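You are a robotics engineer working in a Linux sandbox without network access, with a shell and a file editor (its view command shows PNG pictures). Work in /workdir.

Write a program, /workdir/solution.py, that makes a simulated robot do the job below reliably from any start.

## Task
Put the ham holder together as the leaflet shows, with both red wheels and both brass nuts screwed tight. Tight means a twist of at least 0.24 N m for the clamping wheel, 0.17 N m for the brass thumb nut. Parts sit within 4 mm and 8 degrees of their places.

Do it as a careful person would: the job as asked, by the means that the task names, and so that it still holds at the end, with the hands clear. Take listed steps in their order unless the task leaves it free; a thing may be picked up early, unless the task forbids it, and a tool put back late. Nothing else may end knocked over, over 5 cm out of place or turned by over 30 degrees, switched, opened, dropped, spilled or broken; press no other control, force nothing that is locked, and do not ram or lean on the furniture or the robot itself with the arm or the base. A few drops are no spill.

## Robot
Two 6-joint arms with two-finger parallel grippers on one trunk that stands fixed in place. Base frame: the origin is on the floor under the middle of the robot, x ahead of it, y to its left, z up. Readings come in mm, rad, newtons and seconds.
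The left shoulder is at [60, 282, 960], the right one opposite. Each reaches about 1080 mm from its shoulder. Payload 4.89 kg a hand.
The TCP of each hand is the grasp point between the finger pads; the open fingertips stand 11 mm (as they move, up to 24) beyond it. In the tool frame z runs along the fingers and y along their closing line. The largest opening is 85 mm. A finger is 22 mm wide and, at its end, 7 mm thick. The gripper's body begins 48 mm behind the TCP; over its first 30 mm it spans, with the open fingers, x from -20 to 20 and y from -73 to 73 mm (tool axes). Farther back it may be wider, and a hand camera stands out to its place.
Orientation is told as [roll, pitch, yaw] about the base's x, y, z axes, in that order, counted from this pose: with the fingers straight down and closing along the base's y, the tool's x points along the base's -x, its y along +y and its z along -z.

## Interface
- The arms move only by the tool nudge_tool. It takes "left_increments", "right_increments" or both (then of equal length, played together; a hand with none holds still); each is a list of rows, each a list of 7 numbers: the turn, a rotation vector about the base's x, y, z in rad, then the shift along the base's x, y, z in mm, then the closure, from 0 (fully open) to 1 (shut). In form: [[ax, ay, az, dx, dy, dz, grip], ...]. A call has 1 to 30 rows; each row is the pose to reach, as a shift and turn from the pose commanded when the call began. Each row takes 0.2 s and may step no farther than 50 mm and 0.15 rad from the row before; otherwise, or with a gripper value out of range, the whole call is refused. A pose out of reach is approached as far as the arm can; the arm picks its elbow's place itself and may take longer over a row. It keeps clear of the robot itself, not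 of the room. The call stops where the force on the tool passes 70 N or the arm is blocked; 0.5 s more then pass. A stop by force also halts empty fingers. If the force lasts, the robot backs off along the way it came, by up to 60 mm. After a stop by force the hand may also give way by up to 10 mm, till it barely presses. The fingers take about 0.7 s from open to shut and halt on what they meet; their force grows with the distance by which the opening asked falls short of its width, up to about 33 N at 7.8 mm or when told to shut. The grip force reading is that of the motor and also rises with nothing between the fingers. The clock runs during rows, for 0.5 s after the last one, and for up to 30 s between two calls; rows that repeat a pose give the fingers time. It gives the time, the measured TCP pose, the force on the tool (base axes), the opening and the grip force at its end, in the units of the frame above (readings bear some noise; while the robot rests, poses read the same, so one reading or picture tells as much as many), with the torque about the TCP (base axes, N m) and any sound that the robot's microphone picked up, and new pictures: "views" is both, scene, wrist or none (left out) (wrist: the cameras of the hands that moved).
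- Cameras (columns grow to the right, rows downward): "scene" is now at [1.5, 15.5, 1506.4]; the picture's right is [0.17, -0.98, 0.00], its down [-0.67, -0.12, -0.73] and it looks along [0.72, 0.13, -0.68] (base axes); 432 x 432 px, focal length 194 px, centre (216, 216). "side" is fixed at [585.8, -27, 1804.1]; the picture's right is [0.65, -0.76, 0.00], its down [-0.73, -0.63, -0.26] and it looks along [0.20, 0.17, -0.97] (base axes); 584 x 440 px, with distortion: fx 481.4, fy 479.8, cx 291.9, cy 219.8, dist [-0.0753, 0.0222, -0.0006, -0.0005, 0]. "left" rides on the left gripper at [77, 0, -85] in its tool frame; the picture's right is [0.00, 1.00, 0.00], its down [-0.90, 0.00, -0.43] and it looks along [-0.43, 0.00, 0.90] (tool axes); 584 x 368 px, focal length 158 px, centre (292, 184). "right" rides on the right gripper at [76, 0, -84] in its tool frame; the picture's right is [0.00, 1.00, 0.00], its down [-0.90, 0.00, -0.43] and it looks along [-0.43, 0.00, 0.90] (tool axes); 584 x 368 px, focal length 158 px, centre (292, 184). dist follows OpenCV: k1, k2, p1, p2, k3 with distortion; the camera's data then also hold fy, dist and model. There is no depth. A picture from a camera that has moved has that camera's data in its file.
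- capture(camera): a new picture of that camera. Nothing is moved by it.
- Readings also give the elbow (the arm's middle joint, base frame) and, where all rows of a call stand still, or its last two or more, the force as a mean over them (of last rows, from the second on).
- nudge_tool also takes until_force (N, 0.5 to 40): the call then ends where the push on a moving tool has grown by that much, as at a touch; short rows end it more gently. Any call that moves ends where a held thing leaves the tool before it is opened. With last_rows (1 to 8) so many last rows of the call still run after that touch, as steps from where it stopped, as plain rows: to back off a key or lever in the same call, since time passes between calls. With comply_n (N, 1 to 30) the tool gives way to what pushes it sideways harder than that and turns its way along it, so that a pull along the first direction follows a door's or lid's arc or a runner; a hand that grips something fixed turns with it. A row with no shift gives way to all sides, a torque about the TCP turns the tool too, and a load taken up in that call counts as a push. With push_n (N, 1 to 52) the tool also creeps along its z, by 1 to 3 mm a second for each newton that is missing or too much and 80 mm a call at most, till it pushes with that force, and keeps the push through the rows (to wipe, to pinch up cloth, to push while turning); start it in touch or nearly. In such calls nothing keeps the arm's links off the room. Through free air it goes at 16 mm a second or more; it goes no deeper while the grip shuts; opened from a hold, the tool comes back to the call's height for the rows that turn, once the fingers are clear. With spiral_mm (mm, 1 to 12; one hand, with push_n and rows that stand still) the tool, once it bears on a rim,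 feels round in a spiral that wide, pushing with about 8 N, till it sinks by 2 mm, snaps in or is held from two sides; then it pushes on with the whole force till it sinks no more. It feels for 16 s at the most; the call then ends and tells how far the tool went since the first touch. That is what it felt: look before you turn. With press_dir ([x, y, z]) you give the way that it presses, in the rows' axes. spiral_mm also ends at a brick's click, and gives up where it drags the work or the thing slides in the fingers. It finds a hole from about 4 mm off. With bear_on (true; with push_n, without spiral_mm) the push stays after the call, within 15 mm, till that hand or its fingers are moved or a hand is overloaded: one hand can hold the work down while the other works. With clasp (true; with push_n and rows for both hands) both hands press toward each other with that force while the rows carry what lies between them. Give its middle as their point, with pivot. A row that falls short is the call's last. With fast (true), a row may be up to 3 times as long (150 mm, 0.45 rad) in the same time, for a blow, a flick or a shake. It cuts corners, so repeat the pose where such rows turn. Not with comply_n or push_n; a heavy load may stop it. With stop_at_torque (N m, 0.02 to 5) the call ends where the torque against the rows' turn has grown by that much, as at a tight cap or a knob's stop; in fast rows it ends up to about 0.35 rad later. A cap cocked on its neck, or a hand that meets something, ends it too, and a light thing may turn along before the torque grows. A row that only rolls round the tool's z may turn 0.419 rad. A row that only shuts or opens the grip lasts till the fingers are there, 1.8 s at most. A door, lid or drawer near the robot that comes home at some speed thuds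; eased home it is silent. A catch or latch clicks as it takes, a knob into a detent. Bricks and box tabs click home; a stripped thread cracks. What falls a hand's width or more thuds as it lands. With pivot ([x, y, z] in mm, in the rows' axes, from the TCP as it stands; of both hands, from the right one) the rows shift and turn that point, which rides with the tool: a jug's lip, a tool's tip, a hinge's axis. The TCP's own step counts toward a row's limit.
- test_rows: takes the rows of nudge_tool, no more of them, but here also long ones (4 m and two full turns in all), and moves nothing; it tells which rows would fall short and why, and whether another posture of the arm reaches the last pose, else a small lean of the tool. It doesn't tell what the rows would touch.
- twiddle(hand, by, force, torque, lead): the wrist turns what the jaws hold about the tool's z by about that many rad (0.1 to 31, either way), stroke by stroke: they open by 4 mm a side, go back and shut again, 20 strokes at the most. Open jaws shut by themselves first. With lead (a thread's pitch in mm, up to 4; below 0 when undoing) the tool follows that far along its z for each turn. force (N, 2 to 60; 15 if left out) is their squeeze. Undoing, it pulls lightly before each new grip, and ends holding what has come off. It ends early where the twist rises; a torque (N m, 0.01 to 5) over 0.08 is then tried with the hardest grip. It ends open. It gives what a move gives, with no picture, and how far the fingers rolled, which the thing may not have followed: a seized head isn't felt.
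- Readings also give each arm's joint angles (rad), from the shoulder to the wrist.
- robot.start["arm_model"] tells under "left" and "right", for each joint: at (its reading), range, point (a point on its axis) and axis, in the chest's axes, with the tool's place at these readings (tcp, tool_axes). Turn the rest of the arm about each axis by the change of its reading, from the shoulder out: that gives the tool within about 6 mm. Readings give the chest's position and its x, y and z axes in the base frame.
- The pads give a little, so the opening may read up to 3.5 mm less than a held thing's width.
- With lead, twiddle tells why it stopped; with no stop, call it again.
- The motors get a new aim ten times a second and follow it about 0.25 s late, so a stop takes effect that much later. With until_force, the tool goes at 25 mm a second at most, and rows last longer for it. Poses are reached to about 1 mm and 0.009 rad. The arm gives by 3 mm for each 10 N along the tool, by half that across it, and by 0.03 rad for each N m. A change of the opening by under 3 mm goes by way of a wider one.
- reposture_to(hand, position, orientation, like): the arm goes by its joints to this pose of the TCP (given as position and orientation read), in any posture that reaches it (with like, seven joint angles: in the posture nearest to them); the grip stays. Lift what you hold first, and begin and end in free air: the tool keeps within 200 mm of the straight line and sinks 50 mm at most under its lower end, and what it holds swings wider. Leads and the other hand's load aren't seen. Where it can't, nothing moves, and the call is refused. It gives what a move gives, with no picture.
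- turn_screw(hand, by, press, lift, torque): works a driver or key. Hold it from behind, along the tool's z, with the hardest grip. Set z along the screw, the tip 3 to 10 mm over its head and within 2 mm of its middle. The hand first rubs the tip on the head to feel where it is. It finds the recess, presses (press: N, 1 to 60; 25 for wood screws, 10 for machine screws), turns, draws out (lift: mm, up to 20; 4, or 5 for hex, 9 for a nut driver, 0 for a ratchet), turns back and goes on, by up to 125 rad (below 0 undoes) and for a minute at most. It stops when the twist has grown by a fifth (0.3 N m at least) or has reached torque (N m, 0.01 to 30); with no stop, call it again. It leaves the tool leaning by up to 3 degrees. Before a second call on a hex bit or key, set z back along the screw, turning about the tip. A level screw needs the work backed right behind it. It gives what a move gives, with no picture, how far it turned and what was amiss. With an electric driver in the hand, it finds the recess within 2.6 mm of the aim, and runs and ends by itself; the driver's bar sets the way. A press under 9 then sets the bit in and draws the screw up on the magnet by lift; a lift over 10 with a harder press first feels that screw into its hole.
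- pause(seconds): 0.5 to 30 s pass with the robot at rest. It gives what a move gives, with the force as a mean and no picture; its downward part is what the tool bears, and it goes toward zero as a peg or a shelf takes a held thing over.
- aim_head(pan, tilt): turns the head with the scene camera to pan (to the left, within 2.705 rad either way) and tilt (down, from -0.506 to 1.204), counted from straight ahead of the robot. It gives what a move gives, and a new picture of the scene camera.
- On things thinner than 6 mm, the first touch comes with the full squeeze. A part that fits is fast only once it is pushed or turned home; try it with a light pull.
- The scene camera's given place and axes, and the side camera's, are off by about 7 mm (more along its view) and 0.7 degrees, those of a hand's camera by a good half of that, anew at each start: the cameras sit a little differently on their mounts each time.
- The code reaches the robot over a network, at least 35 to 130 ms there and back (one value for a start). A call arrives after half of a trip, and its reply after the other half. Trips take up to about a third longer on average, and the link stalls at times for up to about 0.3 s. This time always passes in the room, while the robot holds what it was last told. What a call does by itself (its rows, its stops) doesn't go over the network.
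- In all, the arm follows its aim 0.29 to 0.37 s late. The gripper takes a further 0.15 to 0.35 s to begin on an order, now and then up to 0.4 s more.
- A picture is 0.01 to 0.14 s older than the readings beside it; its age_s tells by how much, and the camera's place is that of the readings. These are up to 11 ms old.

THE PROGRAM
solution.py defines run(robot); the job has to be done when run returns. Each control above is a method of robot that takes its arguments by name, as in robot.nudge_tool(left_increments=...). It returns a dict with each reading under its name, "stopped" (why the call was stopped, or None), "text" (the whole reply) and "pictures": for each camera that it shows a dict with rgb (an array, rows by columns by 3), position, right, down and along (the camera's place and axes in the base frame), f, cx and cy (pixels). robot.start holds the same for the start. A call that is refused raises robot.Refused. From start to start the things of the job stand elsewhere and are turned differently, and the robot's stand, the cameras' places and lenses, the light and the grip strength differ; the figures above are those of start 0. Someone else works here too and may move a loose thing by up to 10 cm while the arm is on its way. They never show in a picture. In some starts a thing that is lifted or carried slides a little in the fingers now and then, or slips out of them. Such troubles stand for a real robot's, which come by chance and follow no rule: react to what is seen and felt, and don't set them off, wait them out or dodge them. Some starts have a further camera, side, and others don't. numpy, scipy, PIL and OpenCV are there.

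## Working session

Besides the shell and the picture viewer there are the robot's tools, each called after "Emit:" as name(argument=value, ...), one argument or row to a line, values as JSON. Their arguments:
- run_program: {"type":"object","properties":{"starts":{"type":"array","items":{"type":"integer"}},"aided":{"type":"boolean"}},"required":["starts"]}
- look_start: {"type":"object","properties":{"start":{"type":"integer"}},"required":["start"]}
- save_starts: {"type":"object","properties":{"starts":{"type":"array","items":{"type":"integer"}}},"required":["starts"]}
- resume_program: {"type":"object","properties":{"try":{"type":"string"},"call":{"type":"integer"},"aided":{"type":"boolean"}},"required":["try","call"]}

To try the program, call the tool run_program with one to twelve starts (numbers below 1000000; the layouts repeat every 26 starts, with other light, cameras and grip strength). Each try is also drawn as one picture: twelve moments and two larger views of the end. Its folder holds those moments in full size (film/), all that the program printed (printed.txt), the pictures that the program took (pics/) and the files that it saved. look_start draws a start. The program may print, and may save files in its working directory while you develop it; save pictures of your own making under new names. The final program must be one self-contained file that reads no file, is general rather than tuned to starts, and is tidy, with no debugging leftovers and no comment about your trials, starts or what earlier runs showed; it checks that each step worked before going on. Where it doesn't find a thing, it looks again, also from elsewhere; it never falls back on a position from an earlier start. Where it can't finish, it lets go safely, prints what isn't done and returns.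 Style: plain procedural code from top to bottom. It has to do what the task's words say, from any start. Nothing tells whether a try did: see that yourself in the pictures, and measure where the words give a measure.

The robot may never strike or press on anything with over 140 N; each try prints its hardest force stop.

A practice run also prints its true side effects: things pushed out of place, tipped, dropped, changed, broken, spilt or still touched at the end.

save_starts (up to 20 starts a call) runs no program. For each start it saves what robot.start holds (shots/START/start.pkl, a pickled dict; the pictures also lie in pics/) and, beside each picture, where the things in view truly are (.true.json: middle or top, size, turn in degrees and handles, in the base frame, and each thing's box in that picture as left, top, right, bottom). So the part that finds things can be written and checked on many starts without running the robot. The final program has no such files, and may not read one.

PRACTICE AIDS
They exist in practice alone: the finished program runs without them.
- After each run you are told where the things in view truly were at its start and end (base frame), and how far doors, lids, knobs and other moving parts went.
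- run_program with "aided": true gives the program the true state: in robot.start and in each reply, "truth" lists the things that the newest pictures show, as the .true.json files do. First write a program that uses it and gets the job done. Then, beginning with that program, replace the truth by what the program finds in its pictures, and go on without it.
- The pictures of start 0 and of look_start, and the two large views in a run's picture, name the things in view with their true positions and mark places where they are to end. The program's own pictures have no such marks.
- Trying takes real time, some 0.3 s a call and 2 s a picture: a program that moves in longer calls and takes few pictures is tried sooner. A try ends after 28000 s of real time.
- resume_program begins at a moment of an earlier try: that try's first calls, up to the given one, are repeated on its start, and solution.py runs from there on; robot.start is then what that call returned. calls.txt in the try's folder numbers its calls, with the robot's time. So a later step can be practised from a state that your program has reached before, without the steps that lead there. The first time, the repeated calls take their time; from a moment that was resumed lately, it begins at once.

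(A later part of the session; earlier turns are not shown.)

View /workdir/runs/036_start21/film.png

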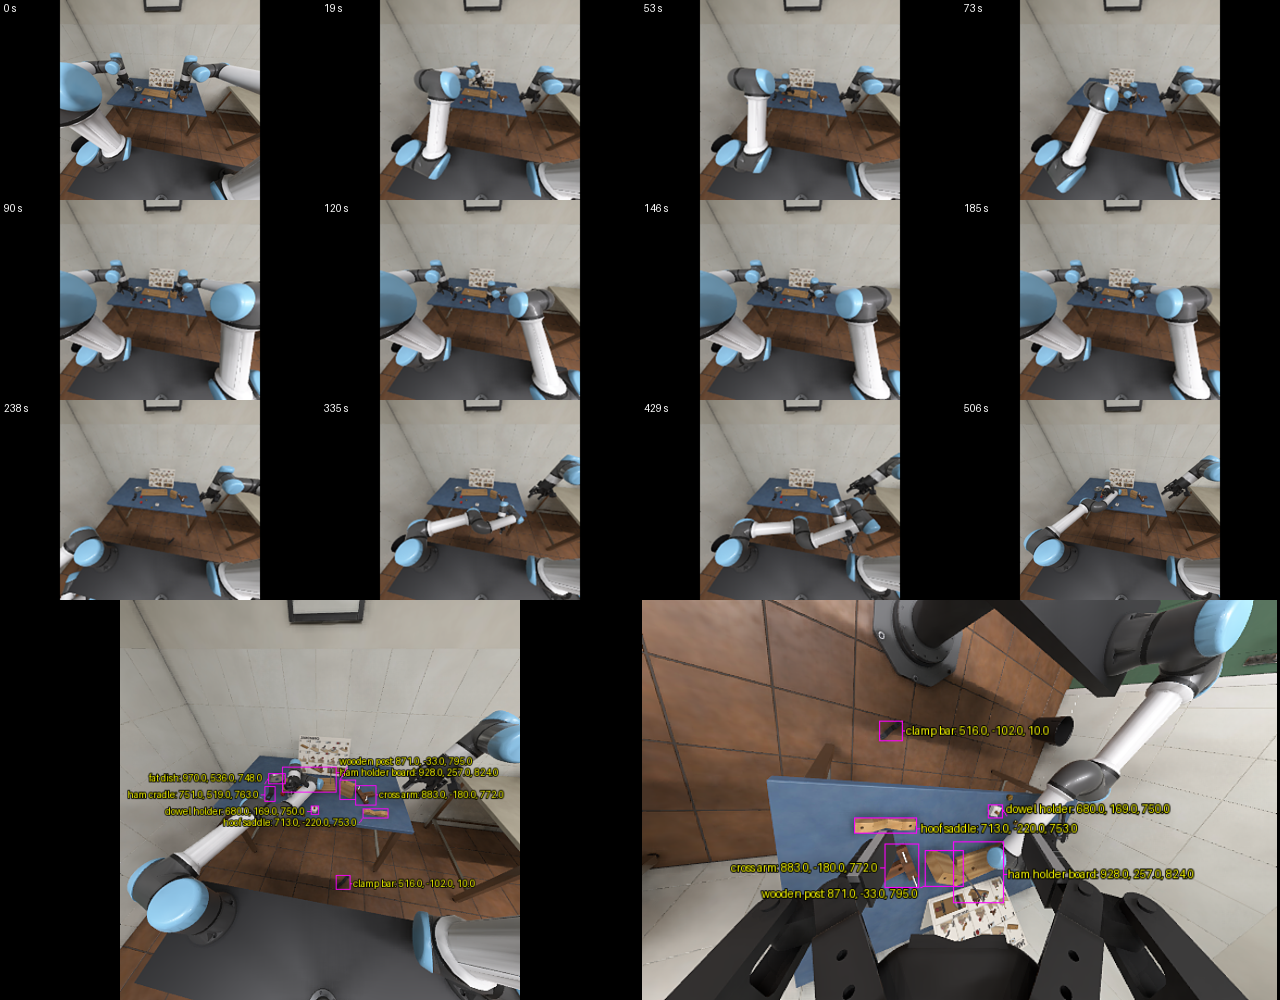

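```bash
cd /workdir && wc -l src/*.py && cat src/d_motion.py
```

```text
  238 src/a_models.py
  222 src/b_vision.py
  314 src/c_search.py
  227 src/d_motion.py
  276 src/e_grasps.py
  345 src/f_steps.py
  208 src/g_run.py
 1830 total


# ---------------------------------------------------------------- the arms

class Trouble(Exception):
    """A step went wrong; the message says how."""


SIDE = {"left": 1, "right": -1}
SHOULDER = {hand: np.array([60.0, 420.0 * side, 960.0]) for hand, side in SIDE.items()}
ARM_SPAN, WRIST_OFFSET, WRIST_LINK, HAND_LENGTH, FULL_GAP = 817.0, 133.0, 100.0, 242.0, 85.3


def reading(hand, name):
    return np.array(state["readings"][f"{hand}_{name}"], float)


def hand_pose(hand):
    T = pose(reading(hand, "position"))
    T[:3, :3] = Rotation.from_euler("xyz", reading(hand, "orientation")).as_matrix()
    return T


def load_of(hand):
    return next((own for own in things.values() if own["hand"] == hand), None)


def command(control, **arguments):
    try:
        reply = getattr(state["robot"], control)(**arguments)
    except state["robot"].Refused as refusal:
        raise Trouble(f"the robot refused a move: {refusal}") from None
    state["readings"].update(reply)
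    for own in things.values():
        if own["hand"]:
            own["T"] = hand_pose(own["hand"]) @ own["in_hand"]
            if "left the tool" in (reply["stopped"] or "") or reading(own["hand"], "finger_gap") < own["gap"] - 4:
                own.update(hand=None, astray=True, T=flat(*own["T"][:2, 3], state["table"], heading_of(own["T"])))
                raise Trouble("it has slipped out of the fingers")
    return reply


def felt(hand):
    """The force and torque on a hand at rest."""
    command("pause", seconds=0.5)
    return np.r_[reading(hand, "ft_force"), reading(hand, "torque")]


def look(hand):
    picture = state["robot"].capture(camera=hand)["pictures"][hand]
    return make_view(hand, picture, float(reading(hand, "finger_gap")))


def raised(T, height):
    return pose((0, 0, height)) @ T


def way(corners, step):
    """Poses along a path. The yaw is never taken the short way round, where the wrist has its stop."""
    coordinates = [np.r_[T[:3, 3], turn_of(flat(0, 0, 0, -yaw_of(T)) @ T)[:2], yaw_of(T)] for T in corners]
    poses = []
    for a, b in zip(coordinates, coordinates[1:]):
        n = int(max(length(b[:3] - a[:3]) / step, length(b[3:] - a[3:]) / 0.125)) + 1
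        poses += [flat(*c[:3], c[5]) @ pose(turn=(c[3], c[4], 0)) for c in np.linspace(a, b, n + 1)[1:]]
    return poses


def follow(hand, poses, **options):
    """Take a hand through poses; returns why it stopped, or None."""
    while poses:
        here, batch, poses = hand_pose(hand), poses[:28], poses[28:]
        if length(batch[0][:3, 3] - here[:3, 3]) > 49 or length(turn_of(batch[0] @ inv(here))) > 0.148:
            return "it fell short"
        rows = [[*turn_of(T @ inv(here)).tolist(), *(T - here)[:3, 3].tolist(), state["grip"][hand]]
                for T in batch]
        stopped = command("nudge_tool", **{f"{hand}_increments": rows}, **options)["stopped"]
        if stopped:
            return stopped
    return None


def move(hand, *corners, step=40, **options):
    """Move a hand along straight lines."""
    return follow(hand, way([hand_pose(hand), *corners], step), **options)


def set_opening(hand, opening):
    """Open or shut the fingers; returns the gap they come to."""
    state["grip"][hand] = float(np.clip(1 - opening / FULL_GAP, 0, 1))
    command("nudge_tool", **{f"{hand}_increments": [[0.0] * 6 + [state["grip"][hand]]] * 2})
    return float(reading(hand, "finger_gap"))


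def home_in(hand, goal, tolerance=0.55):
    """Correct the hand till it, or the underside of what it holds, stands at goal.

    The arm moves in steps of about a millimetre and half a degree, which sets the tolerance.
    """
    load = load_of(hand)
    point = load["in_hand"][:3, 3] if load else np.zeros(3)
    for _ in range(5):
        here = hand_pose(hand)
        error = moved(goal, point) - moved(here, point)
        if abs(turn_of(goal @ inv(here))).max() > 0.007:
            move(hand, goal, step=10)
        elif abs(error * (1, 1, 0.6)).max() > tolerance:
            move(hand, pose(error) @ here, step=10)
        else:
            return


# ---------------------------------------------------------------- reach and room

def arm_at(hand, H):
    """For a pose of the hand: the joints from wrist to shoulder, the reach to spare and the wrist's roll."""
    shoulder, wrist = SHOULDER[hand], moved(H, [0, 0, HAND_LENGTH])
    x, y, _ = wrist - shoulder
    heading = np.arctan2(y, x) + SIDE[hand] * np.arcsin(min(1, WRIST_OFFSET / np.hypot(x, y)))
    across = np.array([-np.sin(heading), np.cos(heading), 0])
    link = unit(np.cross(across, H[:3, 2]))
    housing = wrist - WRIST_LINK * link
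    forearm = housing + SIDE[hand] * WRIST_OFFSET * across
    roll = np.arctan2(-H[:3, 1] @ link, H[:3, 0] @ link)
    return [wrist, housing, forearm, shoulder], ARM_SPAN - length(forearm - shoulder), roll


def spare_reach(hand, H):
    """How much farther the arm could stretch at this pose; below 0 it is not to be used."""
    _, spare, roll = arm_at(hand, H)
    wound_up = abs(roll) > 2.9 or abs(yaw_of(H)) > 3.08 or abs(roll - yaw_of(H)) > 2
    return -100.0 if wound_up else spare - 4


def spare_upright(x, y, z):
    """The same for the left hand, upright, at many points at once."""
    shoulder = SHOULDER["left"]
    level = np.sqrt(ARM_SPAN ** 2 - (z + HAND_LENGTH - shoulder[2]) ** 2)
    return np.hypot(level + WRIST_LINK, WRIST_OFFSET) - np.hypot(x - shoulder[0], y - shoulder[1]) - 4


def drawn_in(hand, H):
    """The pose, drawn toward the shoulder as far as is needed to reach it."""
    for _ in range(3):
        joints, spare, _ = arm_at(hand, H)
        if spare >= 6:
            break
        H = pose(unit((joints[3] - joints[2]) * (1, 1, 0)) * (6 - spare)) @ H
    return H


def obstacles(*without):
    clouds = [moved(own["T"], SHAPES[own["kind"]]["cloud"]) for own in things.values()
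              if not own["hand"] and not any(own is other for other in without)]
    return np.vstack(clouds + [state["leaflet"]])


def lowest_of(T, model):
    return moved(T, model["corners"])[:, 2].min()


def distance_to(T, model, cloud, limit=30.0):
    """The distance from a model at pose T to a cloud of points, up to limit."""
    local = moved(inv(T), cloud[cloud[:, 2] > lowest_of(T, model) - limit])
    near = ((local > model["corners"].min(0) - limit) & (local < model["corners"].max(0) + limit)).all(1)
    if not near.any():
        return limit
    return min(limit, *(-depth_in(planes, local[near]).max() for planes in model["planes"]))


def room(hand, H, gap, cloud):
    """The least distance from the hand and its arm to a cloud of points; below 0 they meet."""
    model = hand_model(round(gap))
    if lowest_of(H, model) < state["table"] - 1:
        return -1.0
    least = distance_to(H, model, cloud)
    joints = arm_at(hand, H)[0]
    for a, b in zip(joints, joints[1:]):
        lowest = min(a[2], b[2]) - 55
        high = cloud[cloud[:, 2] > lowest - 30] - a
        share = np.clip(high @ (b - a) / length(b - a) ** 2, 0, 1)
        least = min(least, lowest - state["table"], length(high - share[:, None] * (b - a)).min(initial=99) - 55)
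    return least


def free_way(hand, goal, gap):
    """The corners of the lowest way to goal that keeps clear of everything: out, up, across and down."""
    load, cloud, start = load_of(hand), obstacles(), hand_pose(hand)

    def room_at(H):
        if not load:
            return room(hand, H, gap, cloud)
        T, model = H @ load["in_hand"], SHAPES[load["kind"]]
        return min(room(hand, H, gap, cloud), distance_to(T, model, cloud), lowest_of(T, model) - state["table"])

    def clear(a, b, least):
        return all(room_at(drawn_in(hand, H)) > least for H in way([a, b], 12))

    tight = min(3, room_at(start) - 1.5, room_at(goal) - 1.5)
    exits = [start, start @ flat(0, 0, 45)] + [pose(step) @ start for r in (25, 50, 90) for step in ring(r, 8, n=8)]
    for out in exits:
        if out is not start and not clear(start, out, tight):
            continue
        for margin, rise in product((20 if load else 22, 6), range(0, 300, 9)):
            z = max(out[2, 3], goal[2, 3]) + rise
            up, across = (raised(T, z - T[2, 3]) for T in (out, goal))
            if room_at(drawn_in(hand, up)) > margin and clear(across, up, margin) and clear(out, up, tight) \
                    and clear(across, goal, tight):
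                corners = [start, out, up, across, goal]
                return [b for a, b in zip(corners, corners[1:]) if abs(a - b).max() > 1e-3]
    raise Trouble("there is no free way for the hand")


def travel(hand, goal, opening=None):
    """Take a hand to goal, or as near to it as the arm reaches."""
    corners = free_way(hand, goal, max(float(reading(hand, "finger_gap")), opening or 0))
    if opening is not None:
        state["grip"][hand] = 1 - opening / FULL_GAP
    poses = [drawn_in(hand, H) for H in way([hand_pose(hand), *corners], 30 if load_of(hand) else 40)]
    stopped = move(hand, *poses, step=48)
    if stopped or length((hand_pose(hand) - drawn_in(hand, goal))[:3, 3]) > 15:
        raise Trouble(f"the {hand} hand did not get through")


def park(hand):
    place = flat(540, 430 if hand == "left" else -300, state["table"] + 280)
    if length((hand_pose(hand) - place)[:3, 3]) > 20:
        travel(hand, place)
```

```bash
cd /workdir && ls runs/036_start21 && sed -n 105,130p runs/036_start21/calls.log | cut -c1-700
```

```text
calls.log
calls.txt
cp_0.pkl
film
film.png
pics
printed.txt
solution.py
trace.txt
views.pkl
142 330.1 nudge r n=5 [ -0.24  -0.    -0.21  18.7   29.6  -71.29   0.  ] {} -> [ 521.5 -328.8 1090.4] [13.69 -1.2  12.32] F[-1.3  0.   0.4] T[-0.01 -0.04  0.03] gap 85.2 0.0 stopped in row 2 (left hand): the force on the tool passed its limit a
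144 330.9 nudge l n=6 [ 0.   -0.   -0.   27.47 -4.79 28.68  0.  ] {'until_force': 10} -> [ 356.4 -121.8  732.1] [ 35.98 -27.1  110.52] F[-10.4 -10.8 -22.2] T[ 1.99 -0.65 -0.5 ] gap 83.0 0.1 stopped in row 1 (left hand): the force on the tool changed by as much
145 331.6 nudge r n=5 [ -0.24  -0.01  -0.21  18.4   29.4  -71.69   0.  ] {} -> [ 523.  -328.1 1090.5] [13.46 -1.09 11.92] F[ 0.8  1.8 -0.6] T[-0.11 -0.03  0.03] gap 85.2 0.1 stopped in row 2 (left hand): the force on the tool passed its limit a
146 332.5 nudge l n=5 [-0.   -0.   -0.   28.82 -2.4  27.64  0.  ] {'until_force': 10} -> [ 353.5 -115.6  735. ] [ 33.52 -30.42 111.21] F[-13.5 -12.  -27.3] T[ 2.38 -0.86 -0.69] gap 83.0 0.1 stopped in row 1 (left hand): the force on the tool changed by as much
147 334.0 nudge r n=5 [ -0.24  -0.    -0.21  18.3   29.4  -71.79   0.  ] {} -> [ 521.  -330.4 1091.5] [12.66 -1.09 11.12] F[-1.4 -0.3  1.4] T[ 0.08 -0.11 -0.04] gap 85.2 0.1 stopped in row 2 (left hand): the force on the tool passed its limit a
148 334.6 nudge l n=5 [-0.   -0.    0.   27.48 -5.95 28.45  0.  ] {'until_force': 10} -> [ 385.1 -110.2  731.5] [ 39.3  -23.78 111.5 ] F[-34.5 -13.9 -46.2] T[ 2.88 -2.8  -1.09] gap 78.2 0.1 stopped in row 1 (left hand): the force on the tool passed its limit a
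149 335.4 nudge r n=5 [ -0.22  -0.    -0.2   16.9   28.   -72.19   0.  ] {} -> [ 523.8 -327.5 1090.8] [12.38 -0.97 11.17] F[ 0.5  0.8 -0.1] T[-0.08  0.05  0.04] gap 85.2 0.1 stopped in row 2 (left hand): the force on the tool passed its limit a
150 336.2 nudge l n=6 [-0.    0.   -0.   27.88 -3.88 28.41  0.  ] {'until_force': 10} -> [ 386.5 -100.8  732.7] [ 36.04 -26.81 111.38] F[-14.6 -10.5 -26.5] T[ 2.05 -1.09 -0.69] gap 82.5 0.1 stopped in row 1 (left hand): the force on the tool changed by as much
151 337.3 nudge r n=5 [ -0.22  -0.    -0.2   17.6   28.6  -72.39   0.  ] {} -> [ 521.2 -330.2 1092.5] [12.78 -1.09 11.29] F[-1.5 -1.6  0.2] T[ 0.19 -0.17 -0.05] gap 85.2 0.0 stopped in row 2 (left hand): the force on the tool passed its limit a
152 338.6 nudge l n=6 [ 0.   -0.   -0.   27.48 -4.87 28.66  0.  ] {'until_force': 10} -> [ 387.5 -100.2  731.4] [ 35.41 -26.99 111.9 ] F[  8.4   9.1 -24.2] T[-0.18  1.27  0.44] gap 84.4 0.0 stopped in row 1 (left hand): the force on the tool changed by as much
153 339.3 nudge r n=5 [ -0.22  -0.01  -0.2   17.5   28.6  -73.29   0.  ] {} -> [ 523.  -327.6 1092.4] [12.66 -0.92 11.23] F[-0.4  0.5 -0.1] T[0. 0. 0.] gap 85.2 0.1 stopped in row 1 (left hand): the force on the tool passed its limit a
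154 340.1 nudge l n=5 [ 0.    0.    0.   28.93  0.44 27.62  0.  ] {'until_force': 10} -> [ 388.2 -100.6  732.5] [ 36.21 -26.7  112.01] F[-12.1 -11.  -25.5] T[ 2.21 -0.82 -0.6 ] gap 82.4 0.1 stopped in row 1 (left hand): the force on the tool changed by as much
155 342.1 nudge r n=5 [ -0.22  -0.    -0.2   17.5   28.7  -73.29   0.  ] {} -> [ 523.8 -326.5 1092.2] [12.32 -0.8  10.71] F[0.5 0.1 1. ] T[-0.11  0.02  0.02] gap 85.2 0.0 stopped in row 2 (left hand): the force on the tool passed its limit a
156 342.8 nudge l n=6 [ 0.    0.    0.   27.24 -4.61 28.93  0.  ] {'until_force': 10} -> [ 389.5 -105.4  731.2] [ 38.22 -24.58 112.01] F[-21.1 -11.8 -29.6] T[ 2.19 -1.66 -0.81] gap 81.3 0.0 stopped in row 1 (left hand): the force on the tool changed by as much
157 344.0 nudge r n=5 [ -0.22  -0.01  -0.19  16.4   27.2  -72.79   0.  ] {} -> [ 524.7 -326.4 1092. ] [11.92 -0.8  10.2 ] F[ 0.7  0.2 -0.9] T[-0.06  0.06  0.01] gap 85.2 0.1 stopped in row 2 (left hand): the force on the tool passed its limit a
159 344.7 nudge l n=5 [-0.    0.    0.   27.61 -3.94 28.67  0.  ] {'until_force': 10} -> [ 389.3 -114.2  731.1] [ 40.11 -22.17 112.7 ] F[-16.2 -15.  -21.8] T[ 2.12 -1.28 -0.67] gap 80.0 0.1 stopped in row 1 (left hand): the force on the tool passed its limit a
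160 346.8 nudge r n=5 [ -0.21  -0.    -0.18  15.8   26.6  -72.99   0.  ] {} -> [ 530.1 -317.1 1092. ] [ 7.28 -0.29  6.47] F[-0.7 -1.9 -0.8] T[ 0.09 -0.09  0.04] gap 85.2 0.1 stopped in row 3 (left hand): the force on the tool passed its limit a
161 347.6 nudge l n=6 [ 0.    0.   -0.   27.88 -2.2  28.6   0.  ] {'until_force': 10} -> [ 394.2 -103.7  731.2] [ 38.5  -23.89 112.13] F[  9.9  14.4 -42.5] T[-0.38  1.83  0.54] gap 84.0 0.0 stopped in row 1 (left hand): the force on the tool changed by as much
162 349.3 nudge r n=4 [ -0.13  -0.    -0.12   9.6   16.6  -72.99   0.  ] {} -> [ 540.8 -300.4 1021.2] [ 0.23  0.29 -0.11] F[-0.4 -0.2 -0.2] T[ 0.02 -0.01  0.  ] gap 85.2 0.0 stopped in row 4 (left hand): the force on the tool passed its limit a
163 350.1 nudge l n=5 [-0.   -0.   -0.   27.79 -1.72 28.72  0.  ] {'until_force': 10} -> [ 389.7 -109.1  729.7] [ 38.73 -23.38 112.19] F[-19.3 -11.7 -23.9] T[ 2.   -1.33 -0.72] gap 82.2 0.1 stopped in row 1 (left hand): the force on the tool changed by as much
164 351.1 nudge l n=20 [ -0.37  -0.84  -1.1  352.27 447.85 199.51   0.  ] {} -> [ 391.  -106.1  730.6] [ 38.1  -24.12 112.19] F[ -1.4  -9.9 -18.6] T[ 1.71  0.19 -0.23] gap 82.2 0.0 stopped in row 2 (left hand): the force on the tool passed its limit a
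165 351.8 nudge l n=5 [ 0.    0.    0.   27.71 -2.59 28.73  0.  ] {'until_force': 10} -> [ 390.9 -103.2  730.8] [ 37.07 -25.21 112.41] F[-12.2 -10.5 -22. ] T[ 1.89 -0.83 -0.58] gap 82.7 0.0 stopped in row 1 (left hand): the force on the tool changed by as much
166 352.5 nudge l n=20 [ -0.4   -0.8   -1.11 351.07 441.95 198.41   0.  ] {} -> [ 388.3 -104.2  731.7] [ 37.3  -25.73 112.41] F[-19.7 -17.2 -28. ] T[ 2.68 -1.45 -0.9 ] gap 79.6 0.1 stopped in row 1 (left hand): the force on the tool passed its limit a
167 353.4 nudge l n=6 [-0.    0.   -0.   27.67 -3.53 28.67  0.  ] {'until_force': 10} -> [ 391.8 -101.1  731.8] [ 37.59 -25.67 112.47] F[-24.9 -11.2 -38.2] T[ 2.59 -1.84 -0.94] gap 80.4 0.0 stopped in row 1 (left hand): the force on the tool changed by as much
168 355.4 nudge l n=20 [ -0.41  -0.81  -1.12 350.17 439.85 197.41   0.  ] {} -> [391.9 -95.8 732.8] [ 35.01 -28.19 113.39] F[ -5.3  -9.9 -20.4] T[ 1.84 -0.15 -0.32] gap 81.6 0.1 stopped in row 2 (left hand): the force on the tool passed its limit a
169 356.1 nudge l n=6 [ 0.    0.    0.   27.21 -5.1  28.88  0.  ] {'until_force': 10} -> [390.5 -99.4 732.4] [ 36.21 -27.1  112.99] F[-18.4 -14.  -29.9] T[ 2.51 -1.34 -0.86] gap 81.6 0.0 stopped in row 1 (left hand): the force on the tool changed by as much
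```

```bash
cd /workdir && awk '$1>=85 && $1<=128' runs/036_start21/calls.log | cut -c1-420; cat hook.py; cat x12.py; cat build.py
```

```text
85 156.0 nudge r n=11 [ -0.12   0.18   1.15   0.05  21.45 -28.98   0.71] {} -> [738.9 -42.  816.7] [-0.29 -0.11  8.88] F[-0.4  0.4  0.1] T[ 0.03 -0.01  0.  ] gap 25.1 0.1 
87 158.2 nudge r n=5 [  0.     0.    -0.    -0.05  -0.58 -34.68   0.71] {'until_force': 5} -> [738.9 -42.4 782. ] [ 0.23 -0.11  8.82] F[-0.6  0.1  0.4] T[ 0.   -0.01  0.  ] gap 25.1 0.2 
88 159.7 nudge r n=2 [0. 0. 0. 0. 0. 0. 1.] {} -> [739.  -42.4 782. ] [ 0.23 -0.11  8.82] F[ 0.2  0.2 -0.1] T[0.01 0.   0.02] gap 14.8 36.5 
90 162.9 nudge r n=12 [ 0.89  0.14  0.01  1.31 -7.53  9.3   1.  ] {} -> [740.3 -49.5 791.4] [51.51  0.    8.82] F[-0.7 -0.8 -1.1] T[-0.03 -0.01 -0.02] gap 14.8 36.8 
92 164.7 nudge r n=5 [  0.01  -0.     0.     0.34  -0.59 -15.1    1.  ] {'until_force': 4} -> [740.7 -50.  776.1] [51.91  0.    8.77] F[ 0.3  0.4 -1.3] T[ 0.   -0.01  0.  ] gap 14.8 37.0 
93 166.5 nudge r n=6 [-0.   -0.01  0.   -0.06 -0.09 -8.8   1.  ] {'until_force': 3} -> [741.  -50.9 771.7] [51.91 -0.29  9.17] F[-0.4  0.8  1. ] T[-0.02  0.03 -0.04] gap 14.8 37.1 stopped in row 6 (right hand): the force on the tool changed by as muc
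94 168.0 nudge r n=2 [0.   0.   0.   0.   0.   0.   0.71] {} -> [741.  -50.8 771.7] [51.91 -0.29  9.17] F[-0.3  0.1 -0.5] T[-0.01  0.02 -0.02] gap 25.5 0.3 
95 169.2 nudge r n=3 [ -0.    -0.     0.     4.28 -27.21  21.59   0.71] {} -> [745.  -78.1 794. ] [51.91 -0.4   9.11] F[0.3 0.2 1.1] T[-0.03  0.    0.  ] gap 24.8 0.2 
97 173.0 nudge r n=15 [ -0.87  -0.68   0.7   -7.47  92.84 135.21   0.  ] {} -> [737.9  14.3 928.8] [-9.57 -6.13 57.87] F[-0.8 -1.1  0.7] T[-0.02 -0.02  0.  ] gap 85.3 0.1 
98 174.1 pause l n=1 [0 0 0 0 0 0 0] {'seconds': 0.5} -> [ 539.7  429.7 1018.7] [-0.23  0.11  0.11] F[ 0.1  0.2 -0.5] T[-0.01 -0.02 -0.03] gap 85.2 0.1 
100 178.4 nudge r n=18 [  0.4   -0.    -1.96  -0.17 -94.56   0.71   0.  ] {} -> [736.9 -79.8 928.8] [  9.28  -6.02 -57.7 ] F[-0.6  0.1  0.4] T[ 0.02  0.   -0.01] gap 85.3 0.1 
101 179.5 pause l n=1 [0 0 0 0 0 0 0] {'seconds': 0.5} -> [ 539.7  429.7 1018.7] [-0.23  0.11  0.11] F[ 0.  -0.8 -0.2] T[0.   0.02 0.01] gap 85.2 0.0 
103 185.1 nudge r n=20 [ -0.39  -0.     1.96   2.17  67.95 -83.81   0.  ] {} -> [738.5 -11.3 844.8] [-9.51 -6.47 57.81] F[-0.7  0.5 -0.4] T[0.01 0.02 0.02] gap 85.3 0.1 
104 186.1 pause l n=1 [0 0 0 0 0 0 0] {'seconds': 0.5} -> [ 539.7  429.7 1018.7] [-0.23  0.11  0.11] F[0.3 0.1 1. ] T[-0.02 -0.02 -0.02] gap 85.2 0.0 
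106 190.5 nudge r n=18 [  0.39   0.01  -1.96   0.47 -53.14  -0.01   0.  ] {} -> [739.9 -64.4 845. ] [  9.68  -6.02 -57.93] F[ 0.  -0.3  1.4] T[ 0.    0.01 -0.03] gap 85.3 0.1 
107 191.6 pause l n=1 [0 0 0 0 0 0 0] {'seconds': 0.5} -> [ 539.7  429.7 1018.7] [-0.23  0.11  0.11] F[-0.6 -0.5  0. ] T[-0.01 -0.02 -0.01] gap 85.2 0.1 
109 196.1 nudge r n=14 [  -0.1     0.18    1.   -199.9  -235.7   174.31    0.  ] {} -> [ 540.  -300.1 1019.3] [0.11 0.   0.  ] F[ 0.   0.  -0.2] T[ 0.    0.02 -0.01] gap 85.3 0.0 
111 200.5 nudge l n=14 [   0.01   -0.      0.05  248.43 -199.43 -218.47    0.55] {} -> [787.  230.2 801.1] [ 0.23 -0.11  2.81] F[-0.4  0.7  0.3] T[0.01 0.02 0.03] gap 38.6 0.0 
113 202.7 nudge l n=5 [ -0.     0.     0.     0.83  -0.05 -32.87   0.55] {'until_force': 5} -> [788.2 230.8 768. ] [-0.29 -0.11  2.81] F[-0.4  0.  -0.3] T[0.03 0.03 0.02] gap 38.6 0.0 
114 204.3 nudge l n=2 [0. 0. 0. 0. 0. 0. 1.] {} -> [789.2 230.8 768.3] [-0.29 -0.11  2.81] F[ 0.9 -0.2  0. ] T[ 0.01 -0.01  0.  ] gap 24.1 36.9 
116 208.7 nudge l n=17 [  1.42  -0.11   0.     0.     0.   129.64   1.  ] {} -> [788.7 230.3 897. ] [81.07 -7.16 -2.98] F[-0.4 -0.6 -1.2] T[0.01 0.02 0.02] gap 23.7 37.0 
117 210.2 nudge l n=2 [0. 0. 0. 0. 0. 0. 0.] {} -> [788.  260.6 873.9] [ 81.99 -11.12   0.  ] F[-16.1  11.4 -20.5] T[-0.3  -1.08 -1.3 ] gap 52.6 0.0 stopped in row 1 (left hand): the force on the tool passed its limit a
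118 212.0 nudge l n=17 [-1.44 -0.72  0.55  1.2  46.01 55.31  0.  ] {} -> [803.5 315.  804.9] [83.31 -3.04  8.59] F[-1.2  1.1 -5.8] T[ 0.49 -0.02 -0.06] gap 47.2 0.2 stopped in row 1 (left hand): the force on the tool passed its limit a
119 212.6 nudge l n=5 [ -0.    -0.    -0.   -17.98 -31.98   4.65   0.  ] {'until_force': 10} -> [803.7 319.7 800.5] [81.02 -1.89 12.49] F[3.  1.2 0.7] T[ 0.   -0.05  0.18] gap 44.9 0.1 stopped in row 1 (left hand): the force on the tool passed its limit a
120 238.1 nudge l n=22 [ -1.28  -0.97   0.51 -14.5  -13.09 128.71   0.  ] {} -> [-319.3  555.5  640.1] [-87.15  -0.34 -63.03] F[-268.5   39.5  -29.9] T[-4.57 -7.82 10.81] gap 0.1 0.1 stopped in row 1 (left hand): the force on the tool passed its limit a
121 239.2 nudge l n=6 [-0.    0.   -0.   35.6  18.13  1.99  0.  ] {'until_force': 10} -> [-395.9  484.7  763.3] [-94.54  25.21 -52.88] F[-293.9  -26.3  -93.3] T[-3.43 -1.19  9.24] gap 0.1 0.0 stopped in row 1 (left hand): the force on the tool passed its limit a
122 301.6 nudge l n=6 [-0.    0.   -0.   30.98 25.14 -2.86  0.  ] {'until_force': 10} -> [ 170.3 -257.7  960.1] [   6.99  -43.2  -153.09] F[ 18.9 -41.7 -13.7] T[ 1.33  1.2  -2.04] gap 83.2 0.2 stopped in row 2 (left hand): the force on the tool changed by as much
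123 303.7 nudge r n=3 [ -0.12  -0.01  -0.22  18.9   33.   -22.49   0.  ] {} -> [ 522.7 -333.8 1042.2] [ 6.99 -0.52 12.32] F[ 0.3 -0.3  0.2] T[ 0.02 -0.01 -0.03] gap 85.2 0.0 stopped in row 1 (left hand): the arm was blocked; the commanded pose 
124 304.9 nudge l n=5 [-0.   -0.   -0.   32.61  5.79 22.43  0.  ] {'until_force': 10} -> [ 276.3 -193.7  889.4] [  4.3 -49.9 172.8] F[  -7.   -39.6 -240.8] T[15.43 12.35 -2.47] gap 57.6 0.2 stopped in row 1 (right hand): the force on the tool passed its limit 
125 305.6 nudge r n=5 [ -0.27  -0.02  -0.23  18.4   27.8  -68.79   0.  ] {} -> [ 520.6 -328.  1089.2] [14.5  -1.2  13.12] F[-1.1 -0.2 -0.2] T[-0.06 -0.09 -0.03] gap 85.2 0.1 stopped in row 1 (left hand): the arm was blocked; the commanded pose 
126 306.3 nudge l n=6 [-0.   -0.   -0.   31.21 -5.55 24.39  0.  ] {'until_force': 10} -> [ 267.5 -159.9  776.4] [  0.4  -54.77 164.9 ] F[ -20.6   37.6 -218.3] T[11.91  9.51 -0.35] gap 56.5 0.1 stopped in row 1 (left hand): the arm was blocked; the commanded pose 
127 307.2 nudge r n=5 [ -0.25  -0.01  -0.23  19.    28.7  -69.69   0.  ] {} -> [ 520.8 -328.8 1089. ] [14.5  -1.09 13.01] F[-0.2  0.7 -0.1] T[ 0.03 -0.02  0.03] gap 85.2 0.0 stopped in row 1 (left hand): the arm was blocked; the commanded pose 


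# ================================================================ DEV ONLY
import sys, pickle, base64, zlib, time as _time
np.set_printoptions(suppress=True, precision=2, linewidth=170)
KIND={'ham holder board':'board','fat dish':'dish','ham cradle':'cradle','wooden post':'post','dowel':'dowel','cross arm':'arm','hoof saddle':'saddle','clamp bar':'bar','clamping wheel':'wheel','brass thumb nut':'nut','dowel holder':'holder'}
DEV=dict(n=0,views=[],truth=None,t0=_time.time())
def true_things(tr):
    out={}
    for t in tr:
        if t['name'] not in KIND: continue
        k=KIND[t['name']];n=k
        if k in('wheel','nut'): n=k+('2' if k+'1' in out else '1')
        T=flat(*t['centre'][:2],t['foot_top_z'][0],np.radians(t['yaw']))
        if k=='arm':T=T@flat(10.5,0,0)
        out[n]=thing(k,T)
    return out
def trace(*words):
    print(f"[{DEV['n']} t={state['readings']['time_s']:.0f} r={_time.time()-DEV['t0']:.0f}]",*[round(float(w),2) if isinstance(w,(float,np.floating)) else w for w in words],file=TRACE,flush=True)
report=trace
LOG=open('calls.log','w');TRACE=open('trace.txt','w')
class Spy:
    def __init__(s,r): s.r=r; s.start=r.start; s.Refused=r.Refused
    def __getattr__(s,name):
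        def f(**kw):
            DEV['n']+=1
            rep=getattr(s.r,name)(**kw)
            if rep.get('truth'): DEV['truth']=rep['truth']
            if name!='capture':
                h='right' if 'right_increments' in kw else 'left';rows=kw.get(h+'_increments',[[0]*7])
                LOG.write(f"{DEV['n']} {rep['time_s']:.1f} {name[:5]} {h[0]} n={len(rows)} {np.array(rows[-1])} {({k:v for k,v in kw.items() if 'increments' not in k})} -> {np.array(rep[h+'_position'])} {np.degrees(rep[h+'_orientation'])} F{np.array(rep[h+'_ft_force'])} T{np.array(rep[h+'_torque'])} gap {rep[h+'_finger_gap']} {rep[h+'_grip_force']} {(rep.get('stopped') or '')[:70]}\n");LOG.flush()
            if name=='capture':
                c=kw['camera'];p=dict(rep['pictures'][c]);rgb=p.pop('rgb')
                DEV['views'].append(dict(n=DEV['n'],cam=c,pic=p,png=cv2.imencode('.png',rgb)[1].tobytes(),gap=state['readings'].get(c+'_finger_gap'),things=pickle.dumps(things),cal=pickle.dumps((state.get('correction'),state.get('table'))),truth=rep.get('truth')))
            elif (rep.get("stopped") and "as much as was asked" not in rep["stopped"] and "torque grew" not in rep["stopped"]) or name in('twiddle',) or "push_n" in kw:
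                print('     >>',name,{k:v for k,v in kw.items() if 'increments' not in k},'|',(rep.get('stopped') or '').replace('the commanded pose now lies on the row\'s line, as far along as the tool got','')[:200],file=TRACE)
            if rep.get('sound'): print('     >> SOUND',DEV['n'],rep['sound'],file=TRACE)
            return rep
        return f
def checkpoint(tag):
    sys.stdout.flush()
    st={k:v for k,v in state.items() if k not in('robot','readings','views')}
    pickle.dump((st,things,DEV['n']),open(f'cp_{tag}.pkl','wb'));trace('CHECKPOINT',tag,DEV['n'])
def restore(robot,blob):
    st,th,n=pickle.loads(zlib.decompress(base64.b64decode(blob)));state.update(st);things.update(th);DEV['n']=n
    state['robot']=Spy(robot);state['readings']=dict(robot.start)
    if 'left_position' not in robot.start: state['readings'].update(robot.pause(seconds=0.5));DEV['n']+=1
def dump():
    pickle.dump((DEV['views'],state['mount']),open('views.pkl','wb'))
def truth_of(kind,near):
    ts=[t for t in (DEV['truth'] or []) if KIND.get(t['name'])==kind]
    if not ts: return None
    t=min(ts,key=lambda t:length(np.array(t['centre'][:2])-near[:2]));return np.array(t['centre']),t['foot_top_z']
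def run(robot):
    try:
        begin(Spy(robot));survey();checkpoint('0')
        rng=np.random.default_rng(int(abs(robot.start['left_ft_force'][0]*1000+robot.start['left_position'][0]*10)))
        job=dict(on='board',place=flat(BOSS_X,0,60),entry=10)
        for name in ('saddle','nut 1','wheel 1','bar','dowel','cradle','nut 2','saddle','wheel 2'):
            own=things[name];trace('TEST',name)
            try:
                if own['astray']: continue
                chosen,turn=bring_within_reach(own,job);take('left',own,chosen)
                for _ in range(30):
                    a=rng.uniform(0.7,1.45)*rng.choice([-1,1])
                    turn=(a,rng.uniform(-.2,.2),0) if own['kind'] in MIDRIBS or rng.random()<.5 else (0,abs(a),0)
                    H=raised(hand_pose('left'),rng.uniform(60,130))@pose(turn=turn)
                    if spare_reach('left',H)>10 and room('left',H,60,obstacles())>15: break
                travel('left',H);own.update(hand=None,astray=True,T=flat(*own['T'][:2,3],state['table']));set_opening('left',FULL_GAP)
            except Trouble as t:
                trace('setup trouble',t);free_the_hands(job);own['astray']=True
            troubled=False;t0=state['readings']['time_s'];ok=False
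            for k in range(6):
                try:
                    if troubled: free_the_hands(job);own['astray']=True
                    for other in things.values():
                        if other['astray']: find_again(other)
                    if not k: first=(round(pitch_of(own['kind'],own['T']),2),middle_of(own).round(),truth_of(own['kind'],middle_of(own)));trace('FOUND',*first)
                    bring_within_reach(own,job);ok=True;break
                except Trouble as t:
                    trace('TROUBLE',t);troubled=True
                    if not k: first=None
            look('left');trace('RESULT',name,ok,k,first and first[0],'t',state['readings']['time_s']-t0,middle_of(own).round(),truth_of(own['kind'],middle_of(own)))
            if not ok:
                free_the_hands(job);own['astray']=False
        print('end')
    except Exception as e:
        import traceback;traceback.print_exc(file=TRACE);print('FAILED',repr(e))
    finally: dump();TRACE.flush()
import sys,glob,base64,zlib
src=''.join(open(f).read() for f in sorted(glob.glob('/workdir/src/[a-y]_*.py')))
if len(sys.argv)>1:
    src+=open('/workdir/hook.py').read()
    src+='BLOB=%r\n'%(base64.b64encode(zlib.compress(open(sys.argv[2],'rb').read())) if len(sys.argv)>2 else None)
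    src+=open('/workdir/xc.py').read()+open(sys.argv[1]).read()
open('/workdir/solution.py','w').write(src);compile(src,'s','exec');print(len(src.split('\n')),'lines')
```

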